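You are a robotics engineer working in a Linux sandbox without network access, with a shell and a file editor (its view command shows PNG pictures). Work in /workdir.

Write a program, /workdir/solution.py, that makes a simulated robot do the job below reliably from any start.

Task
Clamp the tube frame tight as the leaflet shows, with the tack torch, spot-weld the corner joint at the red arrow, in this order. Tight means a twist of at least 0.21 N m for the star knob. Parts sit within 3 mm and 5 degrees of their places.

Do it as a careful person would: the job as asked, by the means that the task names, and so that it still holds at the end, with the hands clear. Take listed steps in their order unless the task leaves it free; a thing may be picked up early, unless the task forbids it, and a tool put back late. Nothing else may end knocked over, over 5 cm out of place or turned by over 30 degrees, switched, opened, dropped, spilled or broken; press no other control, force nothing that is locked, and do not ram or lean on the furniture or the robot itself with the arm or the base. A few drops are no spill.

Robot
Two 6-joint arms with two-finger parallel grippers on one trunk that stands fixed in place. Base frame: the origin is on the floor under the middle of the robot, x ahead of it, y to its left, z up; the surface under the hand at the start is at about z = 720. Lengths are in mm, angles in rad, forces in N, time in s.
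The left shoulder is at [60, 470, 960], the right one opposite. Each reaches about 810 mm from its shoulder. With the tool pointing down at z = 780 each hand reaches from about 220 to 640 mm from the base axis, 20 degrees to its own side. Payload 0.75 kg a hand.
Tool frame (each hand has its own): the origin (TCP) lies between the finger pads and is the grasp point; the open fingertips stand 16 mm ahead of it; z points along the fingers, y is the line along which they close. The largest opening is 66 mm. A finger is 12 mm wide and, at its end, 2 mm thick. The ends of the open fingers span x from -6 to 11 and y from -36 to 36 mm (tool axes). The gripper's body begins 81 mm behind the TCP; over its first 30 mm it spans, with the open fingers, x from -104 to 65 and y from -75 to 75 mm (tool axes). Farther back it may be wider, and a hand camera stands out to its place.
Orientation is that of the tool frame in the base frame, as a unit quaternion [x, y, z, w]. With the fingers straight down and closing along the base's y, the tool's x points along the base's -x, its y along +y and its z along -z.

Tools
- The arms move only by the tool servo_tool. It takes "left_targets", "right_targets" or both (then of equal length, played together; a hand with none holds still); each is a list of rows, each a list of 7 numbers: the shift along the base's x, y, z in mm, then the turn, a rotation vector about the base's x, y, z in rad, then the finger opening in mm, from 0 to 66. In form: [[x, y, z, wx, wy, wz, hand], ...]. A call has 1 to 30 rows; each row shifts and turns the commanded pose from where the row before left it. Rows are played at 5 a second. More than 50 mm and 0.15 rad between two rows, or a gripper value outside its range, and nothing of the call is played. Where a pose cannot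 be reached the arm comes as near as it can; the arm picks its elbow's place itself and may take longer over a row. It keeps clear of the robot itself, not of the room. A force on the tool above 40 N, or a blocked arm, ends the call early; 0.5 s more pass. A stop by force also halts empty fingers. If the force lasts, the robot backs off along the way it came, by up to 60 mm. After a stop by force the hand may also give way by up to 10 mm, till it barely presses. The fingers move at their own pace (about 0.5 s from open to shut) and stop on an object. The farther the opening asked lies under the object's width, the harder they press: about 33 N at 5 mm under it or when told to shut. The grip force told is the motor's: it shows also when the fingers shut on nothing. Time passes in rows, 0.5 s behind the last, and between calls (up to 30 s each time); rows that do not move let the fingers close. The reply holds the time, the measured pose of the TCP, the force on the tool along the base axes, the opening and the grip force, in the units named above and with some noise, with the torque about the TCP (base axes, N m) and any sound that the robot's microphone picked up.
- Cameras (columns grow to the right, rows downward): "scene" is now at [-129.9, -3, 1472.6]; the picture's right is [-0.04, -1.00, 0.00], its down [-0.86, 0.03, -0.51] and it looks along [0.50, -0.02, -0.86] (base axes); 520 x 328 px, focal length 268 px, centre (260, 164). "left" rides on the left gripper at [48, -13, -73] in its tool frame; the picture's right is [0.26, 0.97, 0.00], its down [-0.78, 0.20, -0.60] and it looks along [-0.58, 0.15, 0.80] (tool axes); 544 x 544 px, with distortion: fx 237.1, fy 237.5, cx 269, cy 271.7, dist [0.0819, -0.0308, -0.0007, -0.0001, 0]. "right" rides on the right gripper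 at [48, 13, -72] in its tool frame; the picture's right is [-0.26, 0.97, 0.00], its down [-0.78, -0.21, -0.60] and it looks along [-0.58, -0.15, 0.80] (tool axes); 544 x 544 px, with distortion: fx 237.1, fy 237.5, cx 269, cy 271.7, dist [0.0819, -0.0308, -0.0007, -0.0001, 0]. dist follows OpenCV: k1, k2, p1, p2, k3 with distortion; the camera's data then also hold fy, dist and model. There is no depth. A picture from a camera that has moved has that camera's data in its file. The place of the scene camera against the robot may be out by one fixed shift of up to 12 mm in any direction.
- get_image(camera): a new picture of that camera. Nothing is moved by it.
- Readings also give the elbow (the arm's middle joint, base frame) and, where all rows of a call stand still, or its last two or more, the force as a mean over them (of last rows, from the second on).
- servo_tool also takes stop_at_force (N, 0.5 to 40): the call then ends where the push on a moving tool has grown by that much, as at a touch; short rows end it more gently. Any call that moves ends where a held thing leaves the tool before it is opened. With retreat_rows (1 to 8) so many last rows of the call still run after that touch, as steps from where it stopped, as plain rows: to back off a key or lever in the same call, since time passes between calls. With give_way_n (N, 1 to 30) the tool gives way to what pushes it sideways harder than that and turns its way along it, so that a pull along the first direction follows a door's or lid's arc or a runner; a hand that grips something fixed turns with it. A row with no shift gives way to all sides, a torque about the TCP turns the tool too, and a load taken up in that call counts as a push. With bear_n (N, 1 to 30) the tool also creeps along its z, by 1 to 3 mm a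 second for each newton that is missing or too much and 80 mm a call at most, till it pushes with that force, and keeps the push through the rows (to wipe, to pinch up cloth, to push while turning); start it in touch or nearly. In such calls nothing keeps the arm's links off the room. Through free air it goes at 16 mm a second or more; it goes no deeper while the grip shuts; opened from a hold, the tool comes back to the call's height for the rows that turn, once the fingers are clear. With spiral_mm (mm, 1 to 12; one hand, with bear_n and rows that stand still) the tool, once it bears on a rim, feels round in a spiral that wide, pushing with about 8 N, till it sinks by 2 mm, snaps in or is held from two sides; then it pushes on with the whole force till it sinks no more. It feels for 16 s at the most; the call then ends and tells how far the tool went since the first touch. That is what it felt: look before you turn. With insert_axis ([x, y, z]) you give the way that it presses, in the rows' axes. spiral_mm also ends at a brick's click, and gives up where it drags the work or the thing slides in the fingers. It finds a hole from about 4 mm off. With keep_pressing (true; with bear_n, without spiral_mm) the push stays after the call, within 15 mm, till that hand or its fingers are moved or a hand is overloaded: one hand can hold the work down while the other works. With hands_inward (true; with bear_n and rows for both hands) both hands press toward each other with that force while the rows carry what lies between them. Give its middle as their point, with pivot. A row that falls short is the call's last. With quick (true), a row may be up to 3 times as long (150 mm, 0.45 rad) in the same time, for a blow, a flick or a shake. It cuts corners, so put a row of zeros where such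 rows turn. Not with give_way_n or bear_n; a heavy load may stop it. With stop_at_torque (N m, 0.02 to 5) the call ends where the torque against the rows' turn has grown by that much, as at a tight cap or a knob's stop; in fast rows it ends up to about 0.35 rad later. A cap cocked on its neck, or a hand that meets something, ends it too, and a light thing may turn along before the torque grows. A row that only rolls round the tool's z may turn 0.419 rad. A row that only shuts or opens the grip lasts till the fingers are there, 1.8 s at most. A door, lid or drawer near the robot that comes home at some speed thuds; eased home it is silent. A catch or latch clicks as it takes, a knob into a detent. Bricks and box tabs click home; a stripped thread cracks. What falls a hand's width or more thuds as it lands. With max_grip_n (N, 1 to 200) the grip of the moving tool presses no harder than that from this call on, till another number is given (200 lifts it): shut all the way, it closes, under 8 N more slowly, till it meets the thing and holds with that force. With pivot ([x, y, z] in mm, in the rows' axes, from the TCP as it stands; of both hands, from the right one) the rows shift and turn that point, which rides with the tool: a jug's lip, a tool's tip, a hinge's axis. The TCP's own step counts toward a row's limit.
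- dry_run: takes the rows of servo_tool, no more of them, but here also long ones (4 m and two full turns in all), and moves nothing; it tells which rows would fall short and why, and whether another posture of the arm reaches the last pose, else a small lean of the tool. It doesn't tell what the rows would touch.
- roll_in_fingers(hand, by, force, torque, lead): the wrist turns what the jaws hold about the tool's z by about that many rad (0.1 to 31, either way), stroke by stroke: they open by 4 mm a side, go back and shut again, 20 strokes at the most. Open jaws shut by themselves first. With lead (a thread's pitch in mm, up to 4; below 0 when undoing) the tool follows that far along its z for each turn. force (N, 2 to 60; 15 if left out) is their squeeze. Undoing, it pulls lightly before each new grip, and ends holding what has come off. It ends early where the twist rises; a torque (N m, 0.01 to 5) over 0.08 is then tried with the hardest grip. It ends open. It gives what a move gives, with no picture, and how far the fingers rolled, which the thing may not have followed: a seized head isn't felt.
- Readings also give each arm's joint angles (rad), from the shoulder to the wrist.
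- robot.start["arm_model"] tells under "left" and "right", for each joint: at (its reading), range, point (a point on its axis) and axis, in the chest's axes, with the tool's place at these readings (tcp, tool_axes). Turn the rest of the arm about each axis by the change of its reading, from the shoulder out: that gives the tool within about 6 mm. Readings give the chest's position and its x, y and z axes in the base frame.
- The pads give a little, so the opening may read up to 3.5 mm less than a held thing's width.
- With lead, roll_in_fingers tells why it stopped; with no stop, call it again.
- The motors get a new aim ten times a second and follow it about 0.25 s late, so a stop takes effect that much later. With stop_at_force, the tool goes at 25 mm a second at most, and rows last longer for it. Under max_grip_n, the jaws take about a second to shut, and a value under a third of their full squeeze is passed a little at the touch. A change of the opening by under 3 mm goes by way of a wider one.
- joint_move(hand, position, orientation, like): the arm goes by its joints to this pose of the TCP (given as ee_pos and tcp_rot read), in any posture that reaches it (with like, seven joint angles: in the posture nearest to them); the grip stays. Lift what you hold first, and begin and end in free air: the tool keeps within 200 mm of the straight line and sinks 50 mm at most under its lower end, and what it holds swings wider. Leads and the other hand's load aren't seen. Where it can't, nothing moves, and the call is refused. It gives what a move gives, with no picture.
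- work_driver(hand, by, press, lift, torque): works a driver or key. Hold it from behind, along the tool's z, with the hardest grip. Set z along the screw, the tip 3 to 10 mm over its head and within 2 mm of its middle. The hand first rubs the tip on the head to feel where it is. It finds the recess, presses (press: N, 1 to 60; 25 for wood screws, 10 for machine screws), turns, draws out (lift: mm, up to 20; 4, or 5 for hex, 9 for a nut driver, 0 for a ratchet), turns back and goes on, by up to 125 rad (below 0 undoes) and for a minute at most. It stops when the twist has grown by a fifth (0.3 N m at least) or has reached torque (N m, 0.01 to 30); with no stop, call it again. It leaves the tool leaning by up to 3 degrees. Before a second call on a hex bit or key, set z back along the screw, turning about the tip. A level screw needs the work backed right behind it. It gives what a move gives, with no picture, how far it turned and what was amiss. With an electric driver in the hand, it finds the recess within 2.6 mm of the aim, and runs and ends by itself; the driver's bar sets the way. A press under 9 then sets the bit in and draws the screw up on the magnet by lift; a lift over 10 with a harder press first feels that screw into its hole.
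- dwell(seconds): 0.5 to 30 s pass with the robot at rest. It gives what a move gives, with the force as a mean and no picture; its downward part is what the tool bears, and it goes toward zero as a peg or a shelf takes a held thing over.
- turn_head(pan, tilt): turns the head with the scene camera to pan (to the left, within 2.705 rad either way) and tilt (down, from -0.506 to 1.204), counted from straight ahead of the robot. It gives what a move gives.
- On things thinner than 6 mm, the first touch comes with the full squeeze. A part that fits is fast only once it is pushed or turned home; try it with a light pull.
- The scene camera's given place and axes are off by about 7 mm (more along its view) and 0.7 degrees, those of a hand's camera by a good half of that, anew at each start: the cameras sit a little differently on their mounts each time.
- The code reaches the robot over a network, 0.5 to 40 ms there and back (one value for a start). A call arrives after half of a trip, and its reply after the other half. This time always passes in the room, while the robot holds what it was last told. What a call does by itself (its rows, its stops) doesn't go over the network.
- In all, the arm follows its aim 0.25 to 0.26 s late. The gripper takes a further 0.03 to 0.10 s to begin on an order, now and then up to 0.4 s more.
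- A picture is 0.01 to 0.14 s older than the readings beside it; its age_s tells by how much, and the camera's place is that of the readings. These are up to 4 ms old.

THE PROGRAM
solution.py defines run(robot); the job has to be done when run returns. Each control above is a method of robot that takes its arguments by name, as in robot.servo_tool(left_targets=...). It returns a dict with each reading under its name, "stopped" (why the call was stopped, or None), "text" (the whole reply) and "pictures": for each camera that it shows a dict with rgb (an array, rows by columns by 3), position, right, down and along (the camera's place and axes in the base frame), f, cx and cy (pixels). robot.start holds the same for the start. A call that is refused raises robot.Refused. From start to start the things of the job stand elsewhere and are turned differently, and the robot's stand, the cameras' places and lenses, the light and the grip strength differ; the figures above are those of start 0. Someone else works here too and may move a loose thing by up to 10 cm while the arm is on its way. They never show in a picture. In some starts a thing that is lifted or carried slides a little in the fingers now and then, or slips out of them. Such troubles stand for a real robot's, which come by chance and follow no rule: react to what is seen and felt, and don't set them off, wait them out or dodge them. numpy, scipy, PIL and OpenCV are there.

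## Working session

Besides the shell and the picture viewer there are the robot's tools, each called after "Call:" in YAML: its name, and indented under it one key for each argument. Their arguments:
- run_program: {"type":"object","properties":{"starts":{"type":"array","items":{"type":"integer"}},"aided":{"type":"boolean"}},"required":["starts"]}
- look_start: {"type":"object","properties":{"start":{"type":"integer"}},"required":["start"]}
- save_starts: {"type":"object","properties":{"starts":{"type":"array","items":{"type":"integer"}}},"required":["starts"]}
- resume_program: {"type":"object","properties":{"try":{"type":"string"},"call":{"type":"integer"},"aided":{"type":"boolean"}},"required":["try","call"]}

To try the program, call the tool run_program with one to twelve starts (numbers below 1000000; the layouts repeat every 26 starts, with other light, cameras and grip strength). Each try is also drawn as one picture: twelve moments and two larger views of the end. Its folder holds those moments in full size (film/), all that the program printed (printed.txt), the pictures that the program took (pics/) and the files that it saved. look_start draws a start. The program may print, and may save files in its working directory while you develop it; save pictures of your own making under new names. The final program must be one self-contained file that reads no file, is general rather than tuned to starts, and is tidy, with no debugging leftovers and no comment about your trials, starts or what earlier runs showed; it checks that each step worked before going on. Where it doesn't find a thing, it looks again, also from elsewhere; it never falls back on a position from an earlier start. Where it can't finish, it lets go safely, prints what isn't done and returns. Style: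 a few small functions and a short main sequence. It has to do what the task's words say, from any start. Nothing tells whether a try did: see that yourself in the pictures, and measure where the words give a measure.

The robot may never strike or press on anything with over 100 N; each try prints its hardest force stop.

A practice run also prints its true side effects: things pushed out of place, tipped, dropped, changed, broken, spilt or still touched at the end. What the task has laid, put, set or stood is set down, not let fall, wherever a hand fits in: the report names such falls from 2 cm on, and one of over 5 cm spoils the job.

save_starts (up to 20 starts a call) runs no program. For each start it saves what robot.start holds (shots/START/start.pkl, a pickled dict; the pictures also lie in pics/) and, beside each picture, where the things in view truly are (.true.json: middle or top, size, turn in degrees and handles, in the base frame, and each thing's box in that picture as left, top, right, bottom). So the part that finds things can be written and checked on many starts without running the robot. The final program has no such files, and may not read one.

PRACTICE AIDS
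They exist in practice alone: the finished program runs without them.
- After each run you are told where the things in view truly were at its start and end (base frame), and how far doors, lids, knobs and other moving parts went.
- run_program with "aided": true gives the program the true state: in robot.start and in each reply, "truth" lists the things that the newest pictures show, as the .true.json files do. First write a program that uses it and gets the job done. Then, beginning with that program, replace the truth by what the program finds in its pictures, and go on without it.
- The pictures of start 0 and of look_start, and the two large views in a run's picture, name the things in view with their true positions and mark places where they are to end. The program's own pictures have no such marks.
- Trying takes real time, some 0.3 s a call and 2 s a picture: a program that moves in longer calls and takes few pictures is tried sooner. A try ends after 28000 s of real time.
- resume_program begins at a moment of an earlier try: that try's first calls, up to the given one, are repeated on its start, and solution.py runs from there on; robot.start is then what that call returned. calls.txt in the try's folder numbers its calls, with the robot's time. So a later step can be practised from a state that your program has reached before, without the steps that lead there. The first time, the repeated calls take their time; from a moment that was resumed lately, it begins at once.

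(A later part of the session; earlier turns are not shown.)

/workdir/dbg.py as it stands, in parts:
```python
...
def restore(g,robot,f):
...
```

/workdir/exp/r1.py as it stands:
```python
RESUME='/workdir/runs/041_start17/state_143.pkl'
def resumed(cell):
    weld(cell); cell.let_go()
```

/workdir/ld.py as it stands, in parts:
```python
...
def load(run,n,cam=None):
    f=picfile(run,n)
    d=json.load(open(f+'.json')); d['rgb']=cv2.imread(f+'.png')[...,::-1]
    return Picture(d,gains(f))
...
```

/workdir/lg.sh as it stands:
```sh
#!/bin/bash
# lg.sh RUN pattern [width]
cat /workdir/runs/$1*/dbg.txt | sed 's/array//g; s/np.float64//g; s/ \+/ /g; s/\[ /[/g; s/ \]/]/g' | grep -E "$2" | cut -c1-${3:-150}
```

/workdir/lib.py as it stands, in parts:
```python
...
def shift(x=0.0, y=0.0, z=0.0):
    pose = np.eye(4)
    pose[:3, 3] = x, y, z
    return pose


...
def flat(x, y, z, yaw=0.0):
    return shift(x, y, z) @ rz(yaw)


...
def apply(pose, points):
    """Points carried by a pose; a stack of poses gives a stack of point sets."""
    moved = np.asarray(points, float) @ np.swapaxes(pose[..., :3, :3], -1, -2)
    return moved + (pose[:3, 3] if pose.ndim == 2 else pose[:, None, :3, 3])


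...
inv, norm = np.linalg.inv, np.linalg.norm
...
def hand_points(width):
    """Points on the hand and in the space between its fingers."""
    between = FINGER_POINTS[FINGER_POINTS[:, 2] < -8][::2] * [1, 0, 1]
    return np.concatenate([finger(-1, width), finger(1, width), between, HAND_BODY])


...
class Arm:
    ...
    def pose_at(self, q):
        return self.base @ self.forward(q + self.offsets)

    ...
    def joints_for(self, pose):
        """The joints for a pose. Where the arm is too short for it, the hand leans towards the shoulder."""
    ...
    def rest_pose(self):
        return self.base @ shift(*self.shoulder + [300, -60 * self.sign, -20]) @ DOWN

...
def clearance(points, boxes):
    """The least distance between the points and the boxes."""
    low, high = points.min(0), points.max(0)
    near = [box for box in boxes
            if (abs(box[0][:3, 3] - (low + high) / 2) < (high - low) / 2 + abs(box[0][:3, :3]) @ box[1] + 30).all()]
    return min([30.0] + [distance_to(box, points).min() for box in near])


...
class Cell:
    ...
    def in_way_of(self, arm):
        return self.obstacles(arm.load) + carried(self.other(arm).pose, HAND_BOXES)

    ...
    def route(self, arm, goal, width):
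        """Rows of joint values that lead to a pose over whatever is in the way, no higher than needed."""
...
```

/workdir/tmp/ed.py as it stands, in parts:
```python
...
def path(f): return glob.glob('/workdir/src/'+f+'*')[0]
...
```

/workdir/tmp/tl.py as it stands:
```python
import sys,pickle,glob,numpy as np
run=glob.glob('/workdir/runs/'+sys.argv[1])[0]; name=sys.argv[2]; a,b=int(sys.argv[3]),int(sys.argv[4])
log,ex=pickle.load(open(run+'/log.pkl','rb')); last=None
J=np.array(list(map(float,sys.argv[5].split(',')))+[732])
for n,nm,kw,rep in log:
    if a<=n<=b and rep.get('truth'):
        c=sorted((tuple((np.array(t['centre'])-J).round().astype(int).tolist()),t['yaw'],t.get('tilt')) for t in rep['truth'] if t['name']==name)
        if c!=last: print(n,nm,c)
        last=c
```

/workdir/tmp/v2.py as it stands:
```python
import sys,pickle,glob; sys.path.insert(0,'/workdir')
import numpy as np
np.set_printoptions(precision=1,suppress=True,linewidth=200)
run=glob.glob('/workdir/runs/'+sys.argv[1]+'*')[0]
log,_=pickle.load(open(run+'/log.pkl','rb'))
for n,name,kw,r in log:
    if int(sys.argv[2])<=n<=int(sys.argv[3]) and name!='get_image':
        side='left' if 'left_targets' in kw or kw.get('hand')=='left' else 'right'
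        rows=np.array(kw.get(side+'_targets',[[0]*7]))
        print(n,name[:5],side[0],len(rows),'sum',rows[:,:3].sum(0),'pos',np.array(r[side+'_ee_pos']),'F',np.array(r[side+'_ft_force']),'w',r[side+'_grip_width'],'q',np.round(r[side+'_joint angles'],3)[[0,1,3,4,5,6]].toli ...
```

```bash
cd /workdir && python3 show.py -1,3 68:427 573 574 576 582 584 586; python3 tmp/tl.py 068_start427 'star knob' 570 700 415,-10; python3 tmp/v2.py 068_start427 571 582
```

```text
570 servo_tool [((-72, -416, -2), 106.0, 0), ((0, 100, 40), 107.0, 0)]
579 servo_tool [((-60, -542, 2), 39.0, 48), ((0, 100, 40), 107.0, 0)]
580 servo_tool [((-58, -540, 1), 39.0, 47), ((0, 100, 40), 107.0, 0)]
571 servo l 5 sum [ 0.5 -1.4 32.2] pos [415.1  88.4 809.8] F [-0.8 -0.9 -6.3] w 46.4 q [0.815, 0.744, 1.278, 0.017, 1.098, -0.723] 
572 servo l 17 sum [-61.6 454.3 106. ] pos [360.  533.6 937.5] F [11.2  1.4 -2.2] w 66.1 q [-0.225, -0.089, 2.096, 0.028, 1.124, -0.185] 
573 servo r 30 sum [  -2.7  177.3 -153.2] pos [ 350.6 -356.3  797.8] F [-6.9 -6.5  5.4] w 66.1 q [0.723, 0.593, 1.918, -0.588, 1.318, 2.648] 
575 servo r 6 sum [-11.1 -21.1 -41. ] pos [ 346.1 -371.7  757.3] F [3.1 4.7 3.5] w 40.0 q [0.702, 0.677, 1.963, -0.632, 1.196, 2.721] 
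577 servo r 2 sum [-1.2 -5.1 -2.8] pos [ 344.6 -376.3  754.6] F [2.3 3.7 4. ] w 40.0 q [0.696, 0.684, 1.972, -0.637, 1.192, 2.726] 
578 servo r 4 sum [ -0.6 -33.5 -10.6] pos [ 343.6 -409.9  744. ] F [3.4 4.5 3.5] w 40.0 q [0.625, 0.686, 2.051, -0.716, 1.11, 2.751] 
579 servo r 1 sum [0. 0. 0.] pos [ 343.7 -410.4  743.8] F [2.5 1.3 3.6] w 0.0 q [0.625, 0.686, 2.051, -0.717, 1.11, 2.752] 
580 servo r 1 sum [0. 0. 0.] pos [ 343.5 -410.4  743.7] F [ 1.   1.7 -0.7] w 40.0 q [0.625, 0.688, 2.051, -0.717, 1.11, 2.754] 
581 servo r 6 sum [ 9.  50.1 26.8] pos [ 344.2 -369.4  758.6] F [-2.7 -4.  -6.6] w 40.0 q [0.712, 0.677, 1.962, -0.628, 1.208, 2.728] 
582 servo r 30 sum [   4.7 -166.7  176.7] pos [ 356.6 -527.5  938.7] F [13.5 -1.8  0.9] w 66.1 q [-0.199, -0.08, 2.082, 0.012, 1.168, -0.222] Traceback (most recent call last):
  File "/workdir/show.py", line 34, in <module>
    p=getpic(run,n,L); im=draw(p,L[n]['parts'] if n in L else [],k)
  File "/workdir/show.py", line 13, in getpic
    p=load(run,n)
  File "/workdir/ld.py", line 13, in load
    f=picfile(run,n)
  File "/workdir/ld.py", line 11, in picfile
    return _c[run][n][:-4]
           ~~~~~~~^^^
KeyError: 573
```

View /workdir/tmp/a.png

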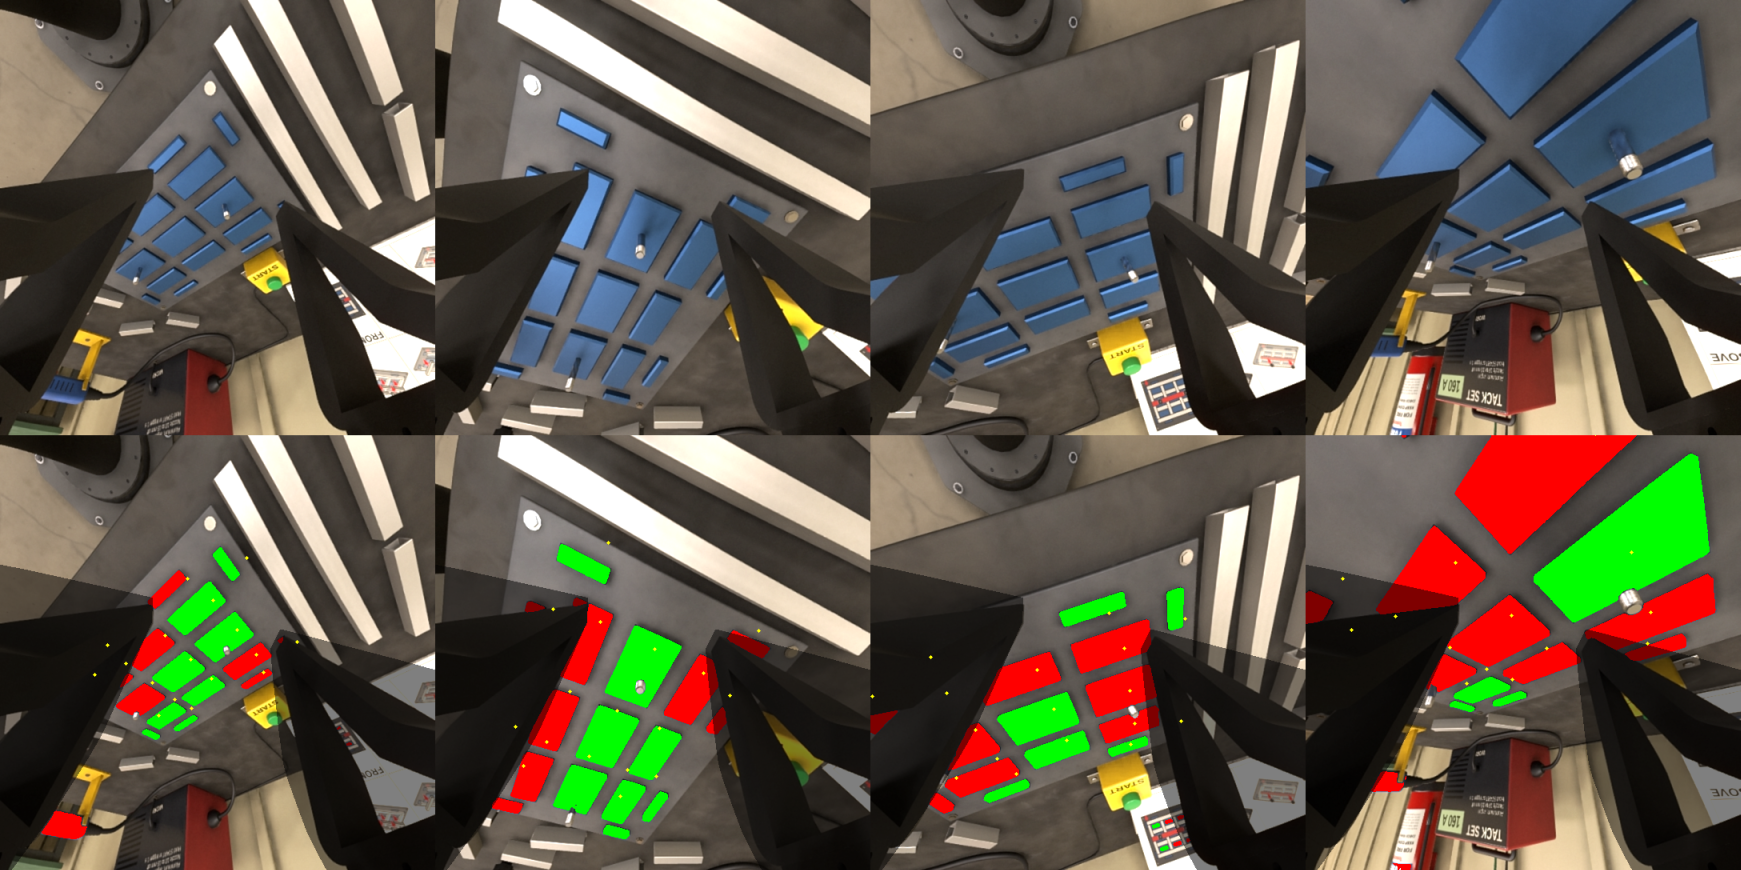

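```bash
cd /workdir && python3 - <<'E'
import pickle
log,ex=pickle.load(open('runs/068_start427/log.pkl','rb'))
print([(n,kw.get('camera')) for n,name,kw,r in log if name=='get_image' and 570<n<625])
E
python3 show.py -1,3 68:427 574 576 583 585 587 589
```

```text
[(574, 'right'), (576, 'right'), (584, 'scene'), (586, 'right'), (588, 'right'), (590, 'right'), (592, 'right'), (594, 'right'), (596, 'right'), (598, 'right'), (600, 'right'), (602, 'right'), (604, 'right'), (606, 'right'), (608, 'right'), (610, 'right'), (612, 'right'), (615, 'left'), (617, 'left'), (619, 'left'), (621, 'left'), (623, 'scene')]Traceback (most recent call last):
  File "/workdir/show.py", line 34, in <module>
    p=getpic(run,n,L); im=draw(p,L[n]['parts'] if n in L else [],k)
  File "/workdir/show.py", line 13, in getpic
    p=load(run,n)
  File "/workdir/ld.py", line 13, in load
    f=picfile(run,n)
  File "/workdir/ld.py", line 11, in picfile
    return _c[run][n][:-4]
           ~~~~~~~^^^
KeyError: 583
```

View /workdir/tmp/a.png

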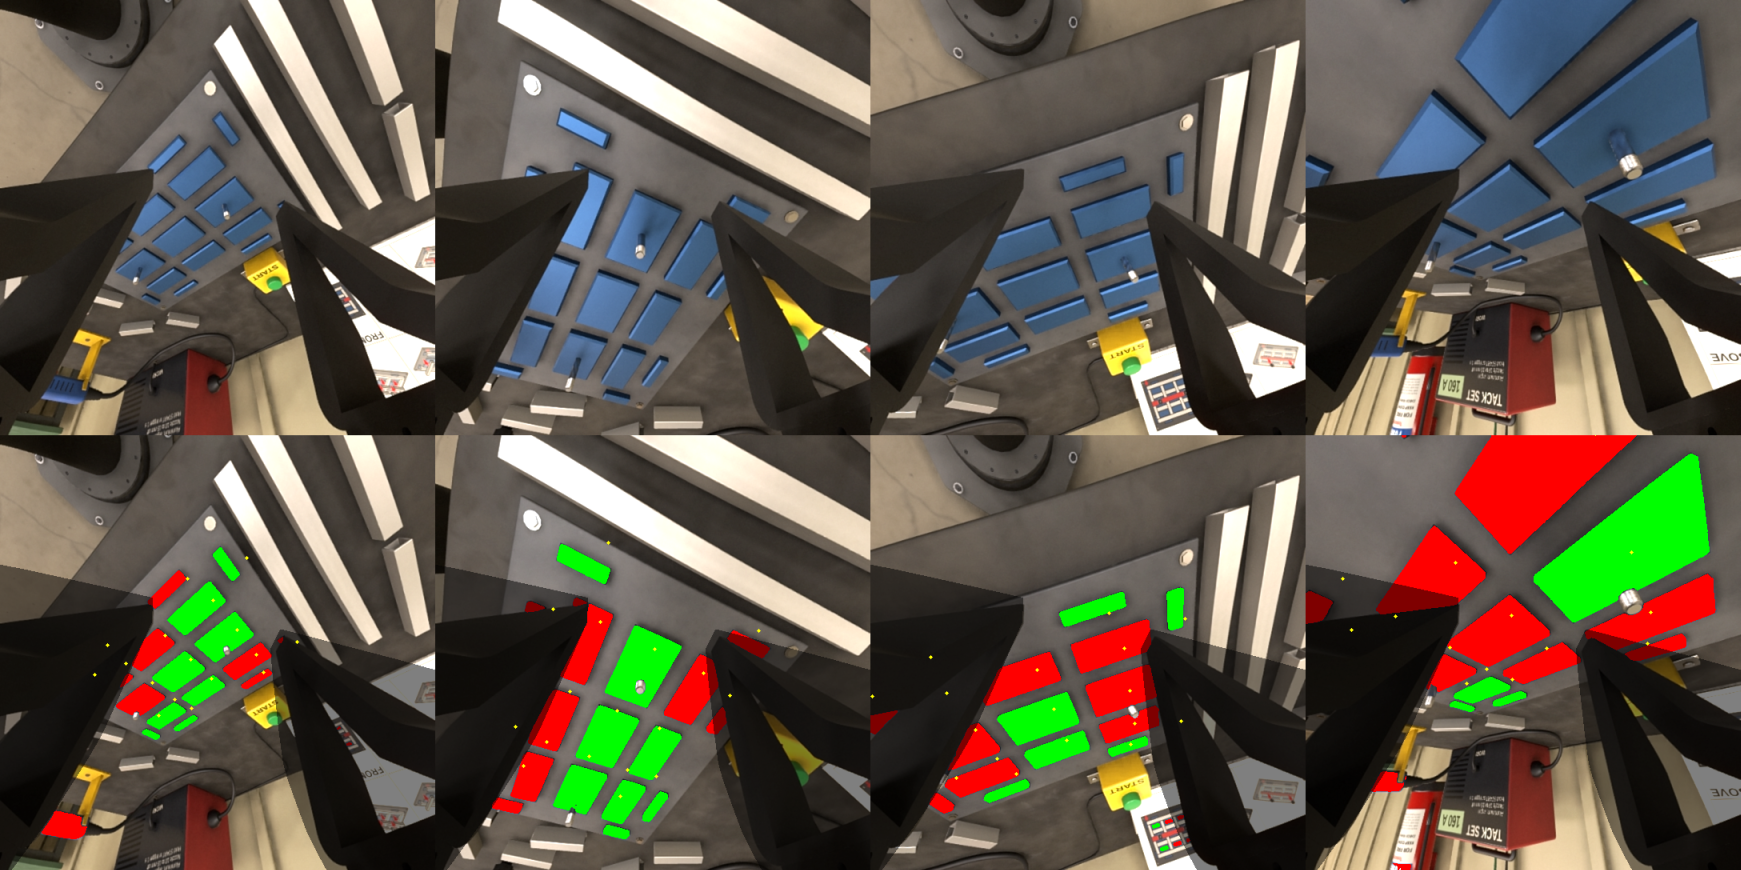

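```bash
cd /workdir && python3 show.py -1,3 68:427 574 576 586 588 590 592 && echo ok
```

```text
ok
```

View /workdir/tmp/a.png

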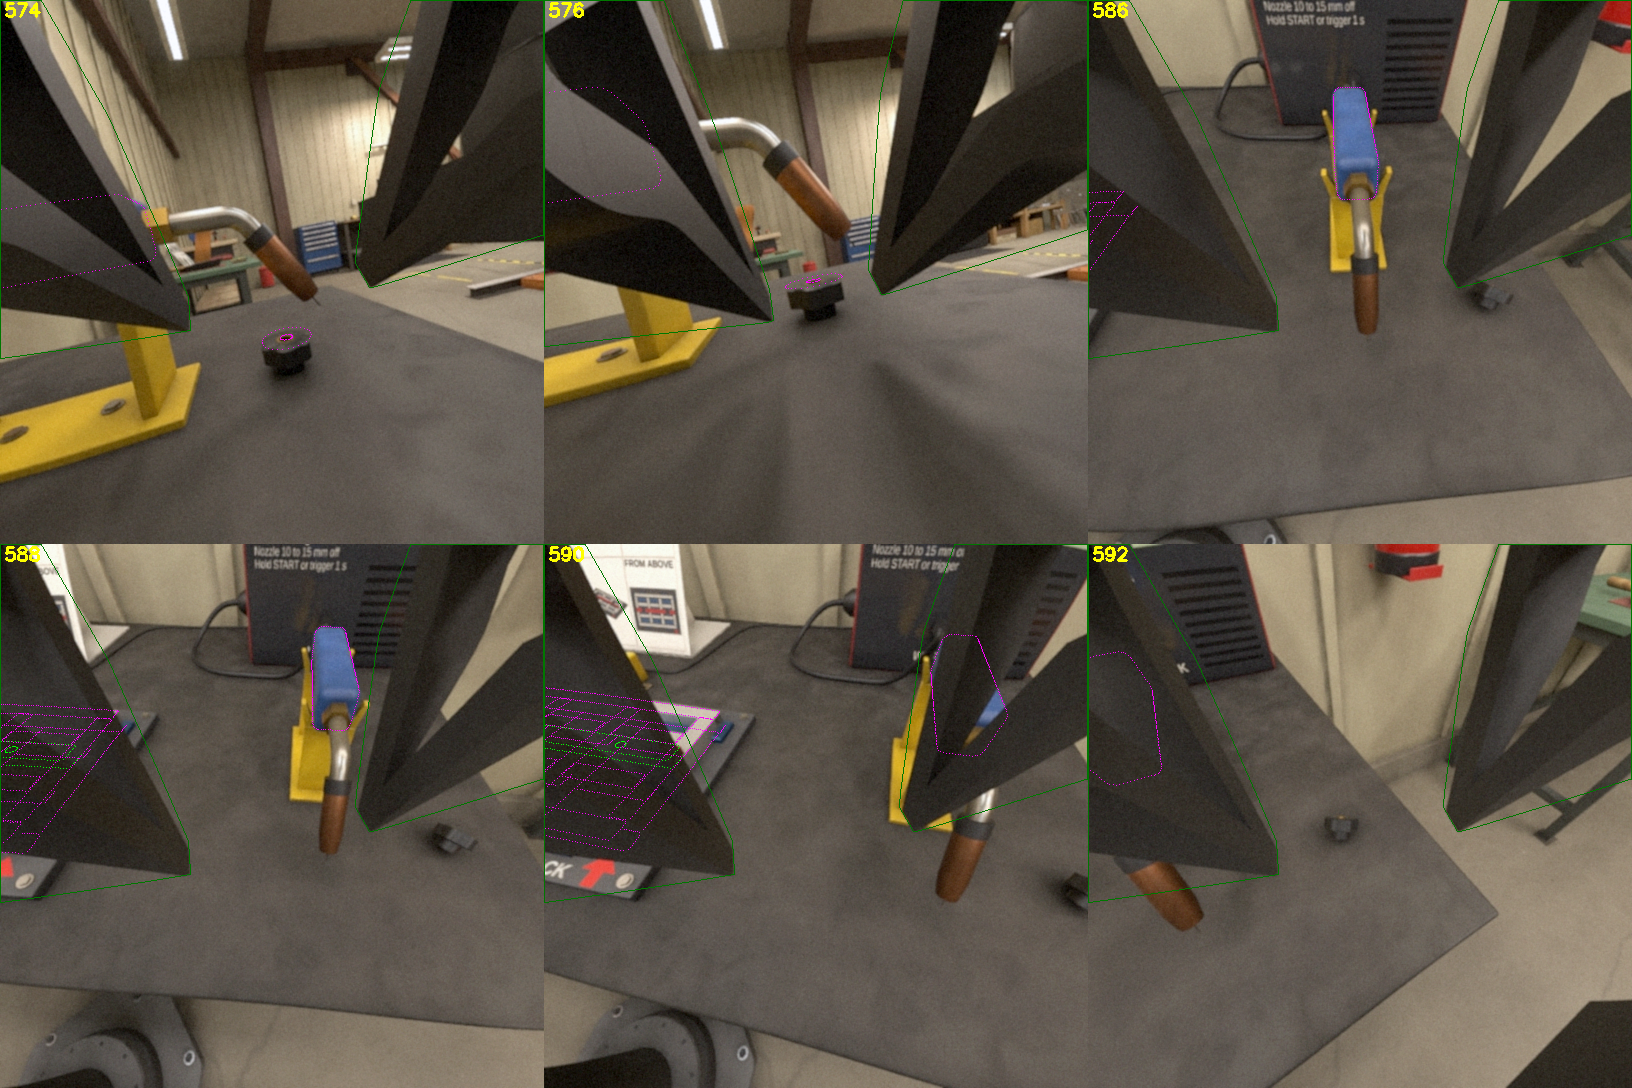

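```bash
cd /workdir && grep -c "star knob slipped" runs/*/printed.txt | grep -v ":0"; cat runs/0[56]*/printed.txt | grep "slipped out" | sort | uniq -c; ls -d runs/0[56]* | wc -l; python3 tmp/v2.py 068_start401 469 474; python3 tmp/tl.py 068_start401 'short tube' 468 480 415,-10; python3 tmp/v2.py 068_start313 411 416;  python3 tmp/tl.py 068_start313 'short tube' 410 420 415,-10; grep -A8 "^\[411 " runs/068_start313/dbg.txt | cut -c1-250; python3 - <<'E'
import pickle
log,ex=pickle.load(open('runs/068_start313/log.pkl','rb'))
print([(n,kw.get('camera')[0]) for n,name,kw,r in log if name=='get_image' and 404<n<482])
E
```

```text
runs/053_start69/printed.txt:1
runs/060_start163/printed.txt:1
      5 Looking again: the clamp bar slipped out.
     18 Looking again: the cross tube slipped out.
      9 Looking again: the long tube slipped out.
     23 Looking again: the short tube slipped out.
      2 Looking again: the star knob slipped out.
134
469 servo r 1 sum [0. 0. 0.] pos [ 300.  -364.3  745.2] F [-2.6  0.5  6.7] w 18.9 q [0.41, 0.333, 2.435, 0.016, 0.382, 0.204] 
470 servo r 6 sum [-3.8 -0.7 34.7] pos [ 295.2 -365.2  773. ] F [  8.4   4.3 -11. ] w 18.9 q [0.412, 0.22, 2.45, 0.023, 0.483, 0.201] 
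472 servo r 20 sum [ 78.4 362.   20.4] pos [ 348.3 -302.8  820.3] F [10.2  5.6 -4. ] w 0.0 q [0.518, 0.25, 2.126, 0.016, 0.799, 0.037] stopped in row 9 (right hand): the held thing left the tool; the commanded pose is now the measured one
473 servo r 6 sum [ 7.4  4.5 56.2] pos [ 353.4 -300.5  872.7] F [ 0.9 -0.2 -8.6] w 65.9 q [0.518, 0.122, 2.082, 0.012, 0.93, 0.045] 
474 joint r 1 sum [0 0 0] pos [ 353.6 -300.6  873. ] F [-1.5 -0.4 -3.2] w 65.9 q [0.518, 0.122, 2.082, 0.012, 0.93, 0.045] 
468 servo_tool [((-107, -352, -2), -170.0, 0), ((-35, -101, 10), -90.0, 0), ((-35, 101, 10), -90.0, 0), ((35, -101, 10), 90.0, 0), ((35, 1, 10), -90.0, 0), ((35, 101, 10), 90.0, 0)]
469 servo_tool [((-107, -351, -2), -170.0, 0), ((-35, -101, 10), -90.0, 0), ((-35, 101, 10), -90.0, 0), ((35, -101, 10), 90.0, 0), ((35, 1, 10), -90.0, 0), ((35, 101, 10), 90.0, 0)]
470 servo_tool [((-112, -352, 26), -170.0, 0), ((-35, -101, 10), -90.0, 0), ((-35, 101, 10), -90.0, 0), ((35, -101, 10), 90.0, 0), ((35, 1, 10), -90.0, 0), ((35, 101, 10), 90.0, 0)]
472 servo_tool [((-294, -441, -722), -107.0, 90), ((-35, -101, 10), -90.0, 0), ((-35, 101, 10), -90.0, 0), ((35, -101, 10), 90.0, 0), ((35, 1, 10), -90.0, 0), ((35, 101, 10), 90.0, 0)]
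473 servo_tool [((-291, -443, -722), -111.0, 90), ((-35, -101, 10), -90.0, 0), ((-35, 101, 10), -90.0, 0), ((35, -101, 10), 90.0, 0), ((35, 1, 10), -90.0, 0), ((35, 101, 10), 90.0, 0)]
478 get_image [((-35, -101, 10), -90.0, 0), ((-35, 101, 10), -90.0, 0), ((35, -101, 10), 90.0, 0), ((35, 1, 10), -90.0, 0), ((35, 101, 10), 90.0, 0)]
480 get_image [((-291, -443, -722), -111.0, 90), ((-35, -101, 10), -90.0, 0), ((-35, 101, 10), -90.0, 0), ((35, -101, 10), 90.0, 0), ((35, 1, 10), -90.0, 0), ((35, 101, 10), 90.0, 0)]
411 servo r 1 sum [0. 0. 0.] pos [ 304.7 -392.2  744.2] F [-2.6 -1.4  5.1] w 18.9 q [0.513, 0.335, 2.508, -0.822, 0.363, 1.611] 
412 servo r 6 sum [-2.4 -1.6 35.6] pos [ 302.7 -392.   774. ] F [ 8.1  4.7 -9.8] w 18.9 q [0.511, 0.206, 2.522, -0.639, 0.442, 1.412] 
414 servo r 16 sum [ 46.4 389.7  16.1] pos [ 386.4 -109.   768.9] F [10.2 12.1 -5.7] w 0.0 q [0.929, 0.728, 1.491, -0.284, 0.935, 1.232] stopped in row 13 (right hand): the force on the tool passed its limit at 40 N (the readings are from after the stop); the commanded pose is now the measured one
415 servo r 6 sum [ 6.6  9.2 68.2] pos [ 393.8 -104.6  832.4] F [-1.1 -1.8 -7.6] w 66.1 q [0.923, 0.602, 1.482, -0.274, 1.012, 1.208] 
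416 joint r 1 sum [0 0 0] pos [ 393.5 -103.7  832.8] F [ 1.1  2.1 -2.3] w 66.1 q [0.923, 0.602, 1.48, -0.269, 1.012, 1.204] 
410 servo_tool [((-81, -391, -2), 177.0, 0), ((-35, -100, 10), 90.0, 0), ((-35, 100, 10), -90.0, 0), ((35, -100, 10), -90.0, 0), ((35, 0, 10), 90.0, 0), ((35, 101, 10), 90.0, 0)]
411 servo_tool [((-82, -397, 0), 163.0, 10), ((-35, -100, 10), 90.0, 0), ((-35, 100, 10), -90.0, 0), ((35, -100, 10), -90.0, 0), ((35, 0, 10), 90.0, 0), ((35, 101, 10), 90.0, 0)]
412 servo_tool [((-84, -397, 29), 163.0, 10), ((-35, -100, 10), 90.0, 0), ((-35, 100, 10), -90.0, 0), ((35, -100, 10), -90.0, 0), ((35, 0, 10), 90.0, 0), ((35, 101, 10), 90.0, 0)]
414 servo_tool [((-57, -129, 30), 7.0, 0), ((-35, -101, 10), 90.0, 0), ((-35, 100, 10), -90.0, 0), ((35, -100, 10), -90.0, 0), ((35, 0, 10), 90.0, 0), ((35, 101, 10), 90.0, 0)]
415 servo_tool [((-60, -141, 30), -13.0, 0), ((-35, -99, 10), 90.0, 0), ((-35, 100, 10), -90.0, 0), ((35, -100, 10), -90.0, 0), ((35, 1, 10), 90.0, 0), ((35, 101, 10), 90.0, 0)]
[411 657s] gripped 18.9 [-1.48  1.31  0.37] 32.6
[413 658s] watch 0 1 1.0 (20, 20, 14, 14) [ 0.13 -0.15  0.   -0.    0.01  0.3 ] T-err [ 0.92 -0.82 -1.4 ] yaw -0.8 tilt 10/8.5
[414 662s] cut short right stopped in row 13 (right hand): the force on the tool passed its limit at 40 N (the readings are from after the stop); the commanded pose is now the measured one t: 661.7
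[414 662s] AGAIN the short tube slipped out
[422 675s] found 2 short tube [ -60.78 -140.68   29.23] 0.94 False False T-err [-0.78  0.32 -0.77] yaw -0.8 tilt 0/0.8
[467 766s] found 2 short tube [ -36.96 -229.01   -0.33] 1.82 False False T-err [ 23.04 -88.01 -30.33] yaw -7.9 tilt 0/2.4
[467 766s] found 2 short tube [ -45.32 -195.05   11.37] 1.71 False False T-err [ 14.68 -54.05 -18.63] yaw -8.1 tilt 0/2.6
[467 766s] found 2 short tube [ -60.31 -134.16   32.06] 1.23 False False T-err [-0.31  6.84  2.06] yaw -8.0 tilt 0/2.3
[467 766s] survey [('tac', 61, -420, 90, -1), ('cla', 96, 459, -7, 173), ('sta', -73, -483, -2, 0), ('sta', -153, -94, -2, 0), ('sho', -37, -229, 0, 159)]
[(406, 'r'), (408, 'r'), (413, 'r'), (418, 's'), (420, 'r'), (422, 'r'), (424, 'r'), (426, 'r'), (428, 'r'), (430, 'r'), (432, 'r'), (434, 'r'), (436, 'r'), (438, 'r'), (440, 'r'), (442, 'r'), (444, 'r'), (446, 'r'), (448, 'r'), (450, 'r'), (452, 'r'), (454, 'r'), (456, 'r'), (458, 'r'), (461, 'l'), (463, 'l'), (465, 'l'), (467, 'l'), (470, 'r'), (472, 's'), (474, 'r'), (476, 'r'), (478, 'r'), (480, 'r')]
```

```bash
cd /workdir && cat > tmp/k3.py <<'E'
import pickle,glob,numpy as np,re
np.set_printoptions(precision=0,suppress=True,linewidth=200)
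for run in sorted(glob.glob('/workdir/runs/0[56]*')):
    try: log,ex=pickle.load(open(run+'/log.pkl','rb')); txt=open(run+'/dbg.txt').read()
    except Exception: continue
    L={n:(name,kw,r) for n,name,kw,r in log}
    for m in re.finditer(r'\[(\d+) \d+s\] AGAIN the (.*?) slipped out',txt):
        n,kind=int(m.group(1)),m.group(2)
        if n not in L: continue
        name,kw,r=L[n]; side='left' if 'left_targets' in kw else 'right'
        pos=np.array(r[side+'_ee_pos'])
        prev=[L[k][2] for k in range(n-1,n-8,-1) if k in L and L[k][0]=='servo_tool'][0]
        d=''
        if r.get('truth') and prev.get('truth'):
            a=[np.array(t['centre']) for t in prev['truth'] if t['name']==kind]
            nxt=L.get(n+1,L[n])[2].get('truth') or r['truth']
            b=[(np.array(t['centre']),t.get('tilt')) for t in nxt if t['name']==kind]
            if a and b:
                c,t=max(b,key=lambda c:min(np.linalg.norm(c[0]-x) for x in a)); d='-> %s d %.0f tilt %s'%(c,np.linalg.norm((c-pos)[:2]),t)
        print(run[14:],kind[:5],side[0],len(kw[side+'_targets']),(r['stopped'] or '')[11:17],'force' if 'force' in (r['stopped'] or '') else '',np.array(prev[side+'_ee_pos']),pos,d)
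E
python3 tmp/k3.py; python3 - <<'E'
import pickle,numpy as np
np.set_printoptions(precision=1,suppress=True,linewidth=200)
log,ex=pickle.load(open('/workdir/runs/068_start313/log.pkl','rb'))
kw=[kw for n,name,kw,r in log if n==414][0]
print(np.cumsum(np.array(kw['right_targets'])[:,:3],0)+[302.7,-392,774])
E
```

```text
051_start28 cross l 6   [654. 360. 745.] [651. 361. 770.] -> [639. 350. 730.] d 16 tilt 0
051_start28 short r 24 row 14  [ 449. -182.  774.] [392. -77. 813.] -> [ 468. -237.  730.] d 177 tilt 90
051_start33 short r 30 row 9   [ 660. -227.  774.] [ 660. -222.  863.] -> [ 614. -239.  730.] d 49 tilt 90
051_start35 long  l 30 row 9   [497. 157. 772.] [497. 159. 876.] -> [506. 192. 730.] d 34 tilt 90
051_start42 cross l 12 row 7   [345. 416. 773.] [390. 345. 785.] -> [350. 419. 730.] d 84 tilt 0
052_start55 cross l 6 row 6   [460. 385. 743.] [460. 386. 772.] -> [411. 396. 730.] d 50 tilt 0
052_start67 long  l 6   [516. 164. 746.] [517. 163. 774.] -> [521. 155. 730.] d 9 tilt 0
053_start69 star  r 5 row 4   [514. -14. 806.] [514. -13. 810.] -> [515. -10. 779.] d 3 tilt 0
053_start70 short r 30 row 8   [ 528. -330.  775.] [ 523. -322.  833.] -> [ 509. -285.  730.] d 40 tilt 90
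053_start71 cross l 24 row 7   [375. 283. 773.] [387. 238. 797.] -> [380. 276. 730.] d 39 tilt 0
053_start93 long  l 19 row 19  [427. -61. 789.] [431. -50. 772.] -> [425. -60. 742.] d 12 tilt 0
053_start93 short l 15 row 11  [358. -29. 778.] [482.  29. 810.] -> [332.  26.  10.] d 151 tilt 0
056_start107 short l 30 row 9   [420. -12. 792.] [428.  -4. 853.] -> [373. -25. 762.] d 59 tilt 90
056_start116 short r 6   [ 422. -166.  747.] [ 421. -166.  772.] -> [ 404. -162.  730.] d 17 tilt 0
056_start118 clamp l 6 row 6   [475. 415. 735.] [475. 414. 767.] -> [467. 421. 725.] d 10 tilt 0
056_start118 clamp l 6   [475. 416. 737.] [474. 416. 764.] -> [466. 423. 725.] d 11 tilt 0
059_start122 cross r 6   [459. -34. 765.] [460. -34. 792.] -> [460. -15. 750.] d 19 tilt 0
059_start122 cross l 6 row 6   [378. 381. 751.] [376. 382. 783.] -> [369. 416. 730.] d 35 tilt 0
059_start124 cross l 6   [570. 235. 747.] [568. 237. 774.] -> [579. 236. 730.] d 11 tilt 0
059_start124 cross l 6   [561. 282. 746.] [557. 284. 776.] -> [569. 284. 730.] d 12 tilt 0
059_start124 clamp r 6   [308. -45. 736.] [306. -44. 767.] -> [300. -35. 725.] d 11 tilt 0
059_start126 cross l 25 row 15  [505. 343. 772.] [472. 176. 814.] -> [483. 246. 730.] d 71 tilt 90
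059_start126 cross l 13 row 13  [313. 366. 774.] [419. 142. 795.] -> [403. 235. 730.] d 94 tilt 0
059_start126 clamp l 27 row 8   [439. 424. 766.] [442. 416. 821.] -> [433. 424. 725.] d 12 tilt 0
059_start129 cross r 6   [407. -27. 766.] [408. -27. 792.] -> [412. -13. 750.] d 14 tilt 0
062_start184 long  l 6   [557.  89. 758.] [556.  90. 789.] -> [555.  76. 746.] d 14 tilt 2
062_start184 short l 6 row 6   [390. -60. 771.] [391. -64. 802.] -> [400. -83. 762.] d 21 tilt 0
062_start189 long  r 15 row 13  [ 457. -201.  790.] [ 586. -168.  799.] -> [528. -42. 750.] d 139 tilt 90
062_start197 short r 6   [ 712. -282.  749.] [ 712. -282.  776.] -> [ 729. -294.  730.] d 21 tilt 0
062_start215 long  l 6   [516. 278. 746.] [515. 279. 777.] -> [548. 281. 730.] d 33 tilt 0
062_start215 cross l 11 row 11  [604. 334. 777.] [514. 141. 795.] -> [578. 232. 730.] d 111 tilt 0
062_start215 short r 30 row 25  [ 662. -224.  772.] [ 620. -200.  837.] -> [ 768. -188.  730.] d 149 tilt 0
062_start225 short r 22 row 8   [ 556. -390.  770.] [ 560. -362.  821.] -> [ 572. -354.  730.] d 14 tilt 180
065_start301 short l 6   [438. -63. 776.] [438. -67. 808.] -> [443. -90. 762.] d 24 tilt 0
065_start301 short r 21 row 13  [ 562. -270.  772.] [ 546. -134.  808.] -> [ 532. -164.  754.] d 33 tilt 157
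065_start307 short r 6   [ 360. -309.  748.] [ 358. -309.  776.] -> [ 356. -316.  730.] d 7 tilt 0
065_start308 cross r 6   [356.   6. 765.] [356.   8. 793.] -> [355.  -8. 750.] d 16 tilt 0
065_start308 short r 30 row 19  [ 426. -318.  772.] [ 462. -227.  818.] -> [ 460. -246.  730.] d 19 tilt 90
068_start312 short r 27 row 7   [ 316. -273.  776.] [ 317. -269.  831.] -> [ 320. -304.  730.] d 35 tilt 0
068_start313 short r 16 row 13 force [ 303. -392.  774.] [ 386. -109.  769.] -> [ 355. -151.  762.] d 52 tilt 0
068_start401 long  l 6   [517. 223. 746.] [515. 223. 772.] -> [513. 225. 730.] d 3 tilt 0
068_start401 short r 20 row 9   [ 295. -365.  773.] [ 348. -303.  820.] -> [ 124. -453.   10.] d 270 tilt 90
068_start405 short r 6   [ 563. -268.  744.] [ 560. -266.  772.] -> [ 589. -284.  730.] d 34 tilt 90
068_start414 long  l 6 row 6   [555.  76. 767.] [549.  78. 792.] -> [558.  39. 750.] d 40 tilt 90
[[ 302.8 -392.5  773.4]
 [ 302.7 -391.5  766.6]
 [ 317.5 -375.5  767.7]
 [ 335.5 -352.8  769.3]
 [ 354.  -323.6  771.2]
 [ 370.8 -288.6  773.4]
 [ 383.9 -249.   775.7]
 [ 391.8 -206.5  778.1]
 [ 393.9 -163.2  780.5]
 [ 390.4 -121.2  782.9]
 [ 382.3  -82.5  785.1]
 [ 371.3  -49.   787.1]
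 [ 359.5  -21.9  788.8]
 [ 349.1   -2.3  790.1]
 [ 349.1   -2.3  790.1]
 [ 349.1   -2.3  790.1]]
```

```bash
cd /workdir && for f in runs/068*/dbg.txt runs/065*/dbg.txt; do grep -B1 -H "cut short.*force" $f | sed 's/ \+/ /g; s/runs.06._start//; s/.dbg.txt//; s/: the force.*//; s/T-err.*//' | cut -c1-110 | paste - - 2>/dev/null | grep -v "^--$"; done | cut -c1-220; ./lg.sh 068 "tight travel" 200 | head -20
```

```text
312-[485 749s] wiggle [-0.16 0.21 10.07 -0.2 -0.16 5.23]	312:[486 751s] cut short left stopped in row 7 (left hand)
--	312-[517 796s] set on [-0.16 0.87 -0.4 ] 
312:[519 799s] cut short right stopped in row 4 (right hand)	
313-[413 658s] watch 0 1 1.0 (20, 20, 14, 14) [ 0.13 -0.15 0. -0. 0.01 0.3 ] 	313:[414 662s] cut short right stopped in row 13 (right hand)
397-[695 1282s] set on [ 0.57 1.37 -0.27] 	397:[697 1286s] cut short right stopped in row 4 (right hand)
399-[464 785s] wiggle [0.88 0.66 6.67 0.88 1.62 7.93]	399:[465 786s] cut short left stopped in row 3 (left hand)
407-[217 376s] steer [-0.14 -0.42 2.23 -0.15 -0.91 2.1 ]	407:[218 382s] cut short left stopped in row 22 (left hand)
--	407-[584 979s] wiggle [-0.84 -0.13 7.25 -0.85 -1.12 5.26]
407:[585 980s] cut short right stopped in row 4 (right hand)	
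414-[127 209s] wiggle [-6.06 1.62 12.33 -6.16 -0.55 4.6 ]	414:[128 210s] cut short left stopped in row 6 (left hand)
--	414-[142 226s] wiggle [-5.05 2. 8.6 -5.13 -0.92 2.03]
414:[143 228s] cut short left stopped in row 6 (left hand)	--
414-[418 667s] wiggle [-0.33 -0.73 9.12 -0.33 -0.82 8.5 ]	414:[419 669s] cut short left stopped in row 6 (left hand)
415-[522 859s] set on [0.19 0.03 0.39] 	415:[524 864s] cut short right stopped in row 5 (right hand)
427-[462 726s] pulled [-0.37 -0.32 0.28] 	427:[463 727s] cut short right stopped in row 1 (right hand)
304-[650 1047s] set on [ 0.96 -0.89 -0.21] 	304:[652 1051s] cut short left stopped in row 4 (left hand)
305-[521 837s] set on [ 0.16 2.19 -0.17] 	305:[523 842s] cut short right stopped in row 5 (right hand)
306-[505 853s] wiggle [-1.64 -0.57 11.44 -1.64 -0.39 10.15]	306:[507 856s] cut short right stopped in row 1 (right hand)
[1005 1400s] tight travel 13.368978025056508 15.004053922458343 [15, 15, 24, 30, 30, 30, 30, 26, 22, 24, 30, 30, 30, 30, 30, 30, 30, 30, 30, 30, 30, 30, 30, 30, 30, 17]
[799 1444s] tight travel 18.99359928560691 18 [30, 30, 30, 30, 30, 30, 30, 30, 30, 30, 30, 30, 30, 30, 30, 30, 30, 30, 30, 30, 30, 30, 18, 17, 21, 25, 30]
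```

```bash
cd /workdir && cat tmp/r1.py; cat dbg.py | head -24; tail -12 dbg.py; ls runs/068_start313/*.pkl runs/068_start427/*.pkl runs/068_start401/*.pkl runs/068_start407/*.pkl | xargs -n1 basename | tr '\n' ' '; grep CHECKPOINT runs/068_start313/dbg.txt | tail -1
```

```text
import sys; sys.path.insert(0,'/workdir')
import lib, dbg, numpy as np, time
from lib import *
class R: start={}
cell=dbg.restore(lib.__dict__,R(),'/workdir/runs/062_start215/state_546.pkl')
part=next(p for p in cell.parts if p.kind=='short tube' and not p.placed)
for a in cell.arms: a.base=a.fitted_base
boxes=cell.obstacles(part)
print([ (b[0][:3,3].round()) for b in cell.fixtures])
def can(x,y,yaw):
    part.pose=flat(x,y,-2,yaw*DEG)
    c=[(cost+s.cost) for cost,g in grasps(part) for s in [stop_to_take(cell.right,part,g,boxes,[])] if s]
    return min(c) if c else 0
for x in (215,230,242,254,262):
    print(x,[round(can(x,-179,yaw)) for yaw in range(1,180,15)],flush=True)
import pickle, time, traceback, os, json
import numpy as np
class Logged:
    """dev wrapper: logs calls and replies without pixels"""
    def __init__(s, robot):
        s._r=robot; s.log=[]; s.start=robot.start; s.Refused=robot.Refused; s.n=0; s.extra=[]; s.t=robot.start.get('t',0); s.tr=robot.start.get('truth'); s.J=None; s.g=None
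    def __getattr__(s,name):
        f=getattr(s._r,name)
        def call(**kw):
            rep=f(**kw); s.n+=1; s.t=rep.get('t',s.t)
            s.tr=rep.get('truth') or s.tr
            s.log.append((s.n,name,kw,{k:v for k,v in rep.items() if k!='pictures'}))
            for l in rep['text'].split('\n'):
                if any(w in l for w in ('sound','heard','click','thud','crack')): s.g['log']('SOUND',l)
            return rep
        return call
    def stamp(s): return f'[{s.n} {s.t:.0f}s]'
    def note(s,**kw): s.extra.append((s.n,kw))
    def things(s):
        t=s.tr
        if not t: return []
        if isinstance(t,dict): t=t.get('things') or sum((v if isinstance(v,list) else v.get('things',[]) for v in t.values()),[])
        return t
    def truth(s,part):
    return [(x['yaw'],x['centre'][2]-732) for x in c]
Logged.yaw=_yaw
def _torch(s):
    rep=next(l[3] for l in s.log[::-1] if 'right_ee_pos' in l[3]); t=rep.get('truth') or []
    g=s.g; b=g['CELL'].base; o=np.linalg.inv(b)[:3,3]
    J=np.array([round((o[0]-15)/50)*50+15,round((o[1]-40)/50)*50+40,732])
    R=g['CELL'].right; q=R.backward(_read(rep,'right')); out=[(R.pose_at(q)@R.hold@g['MOUTH'])[:3,3],rep['right_ft_force'][2]] if R.load else []
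    return out+[(x['yaw'],x['tilt'],np.array(x['handles'][0])-J) for x in t if x['name']=='tack torch']
def _read(rep,side):
    from scipy.spatial.transform import Rotation
    P=np.eye(4); P[:3,3]=rep[side+'_ee_pos']; P[:3,:3]=Rotation.from_quat(rep[side+'_tcp_rot']).as_matrix(); return P
Logged.torch=_torch
log.pkl state_114.pkl state_159.pkl state_183.pkl state_213.pkl state_236.pkl state_265.pkl state_291.pkl state_318.pkl state_356.pkl state_404.pkl state_90.pkl log.pkl state_177.pkl state_202.pkl state_253.pkl state_277.pkl state_304.pkl state_332.pkl state_360.pkl state_384.pkl state_411.pkl state_439.pkl state_462.pkl log.pkl state_1013.pkl state_113.pkl state_156.pkl state_201.pkl state_230.pkl state_278.pkl state_331.pkl state_357.pkl state_384.pkl state_408.pkl state_436.pkl state_475.pkl state_507.pkl state_597.pkl state_756.pkl log.pkl state_103.pkl state_147.pkl state_177.pkl state_202.pkl state_231.pkl state_258.pkl state_283.pkl state_314.pkl state_345.pkl state_370.pkl state_396.pkl state_426.pkl state_571.pkl state_77.pkl [404 636s] CHECKPOINT 404 t 636.4
```

```bash
cd /workdir && cat > tmp/r2.py <<'E'
import sys; sys.path.insert(0,'/workdir')
import lib, dbg, numpy as np, time, pickle
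from lib import *
lib.LOG=sys.stdout
class R:
    start={}
    def stamp(s): return ''
cell=dbg.restore(lib.__dict__,R(),'/workdir/runs/068_start313/state_404.pkl')
log,ex=pickle.load(open('/workdir/runs/068_start313/log.pkl','rb'))
e=dict((n,e) for n,e in ex if e['kind']=='look')[413]
arm=cell.right; part=cell.parts[e['load']]
for p,(k,pose) in zip(cell.parts,e['parts']): p.pose=pose
arm.base=arm.fitted_base; arm.load=part; arm.hold=inv(e['tool'])@part.pose; arm.target=arm.q=arm.joints_for(e['tool']); arm.width=19
cell.left.q=cell.left.joints_for(cell.left.rest_pose())
for yaw in (0,np.pi):
    goal=shift(z=28)@flat(-28,0,17.8,yaw)@inv(arm.hold)
    pts=np.r_[hand_points(19),apply(arm.hold,part.points)]; boxes=cell.in_way_of(arm)
    print(goal[:3,3],[clearance(apply(p,pts),boxes) for p in (e['tool'],goal)])
    js=cell.route(arm,goal,19)
    print([(*map(round,arm.pose_at(q)[:3,3]),round(clearance(apply(arm.pose_at(q),pts),boxes))) for q in js])
E
python3 tmp/r2.py
```

```text
[-60.11   0.    62.12] [np.float64(2.0616777475967094), np.float64(20.146711890529428)]
[(-113, -385, 44, 2), (-98, -370, 45, 17), (-80, -347, 46, 22), (-61, -319, 48, 30), (-43, -284, 49, 30), (-30, -245, 51, 30), (-21, -203, 53, 26), (-18, -160, 55, 8), (-21, -119, 57, 8), (-28, -80, 58, 2), (-39, -47, 60, 13), (-50, -20, 61, 16), (-60, 0, 62, 20), (-60, 0, 62, 20)]
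[ 4.11 -0.   62.12] [np.float64(2.0616777475967094), np.float64(20.146711890529428)]
 tight travel 17.003518499303155 0.061677747596470045 [0, -2, 7, 17, 23, 22, 30, 30, 30, 30, 30, 30, 30, 29, 16, 14, 14, 14, 14, 14, 15, 16, 18, 22, 24, 26, 28, 29, 29, 29, 28, 19]
[(-113, -385, 59, 0), (-113, -385, 74, -2), (-105, -379, 75, 7), (-95, -372, 76, 17), (-85, -363, 77, 23), (-74, -353, 78, 22), (-62, -342, 79, 30), (-51, -329, 81, 30), (-39, -316, 82, 30), (-28, -301, 82, 30), (-17, -286, 83, 30), (-6, -269, 83, 30), (3, -252, 84, 30), (12, -235, 84, 29), (19, -216, 83, 16), (25, -198, 83, 14), (30, -180, 82, 14), (34, -161, 82, 14), (37, -143, 81, 14), (38, -126, 80, 14), (38, -109, 79, 15), (37, -93, 79, 16), (35, -78, 78, 18), (32, -64, 77, 22), (29, -51, 76, 24), (25, -39, 76, 26), (21, -29, 75, 28), (16, -20, 75, 29), (12, -12, 74, 29), (8, -5, 74, 29), (4, 0, 74, 28), (4, 0, 62, 19)]
```

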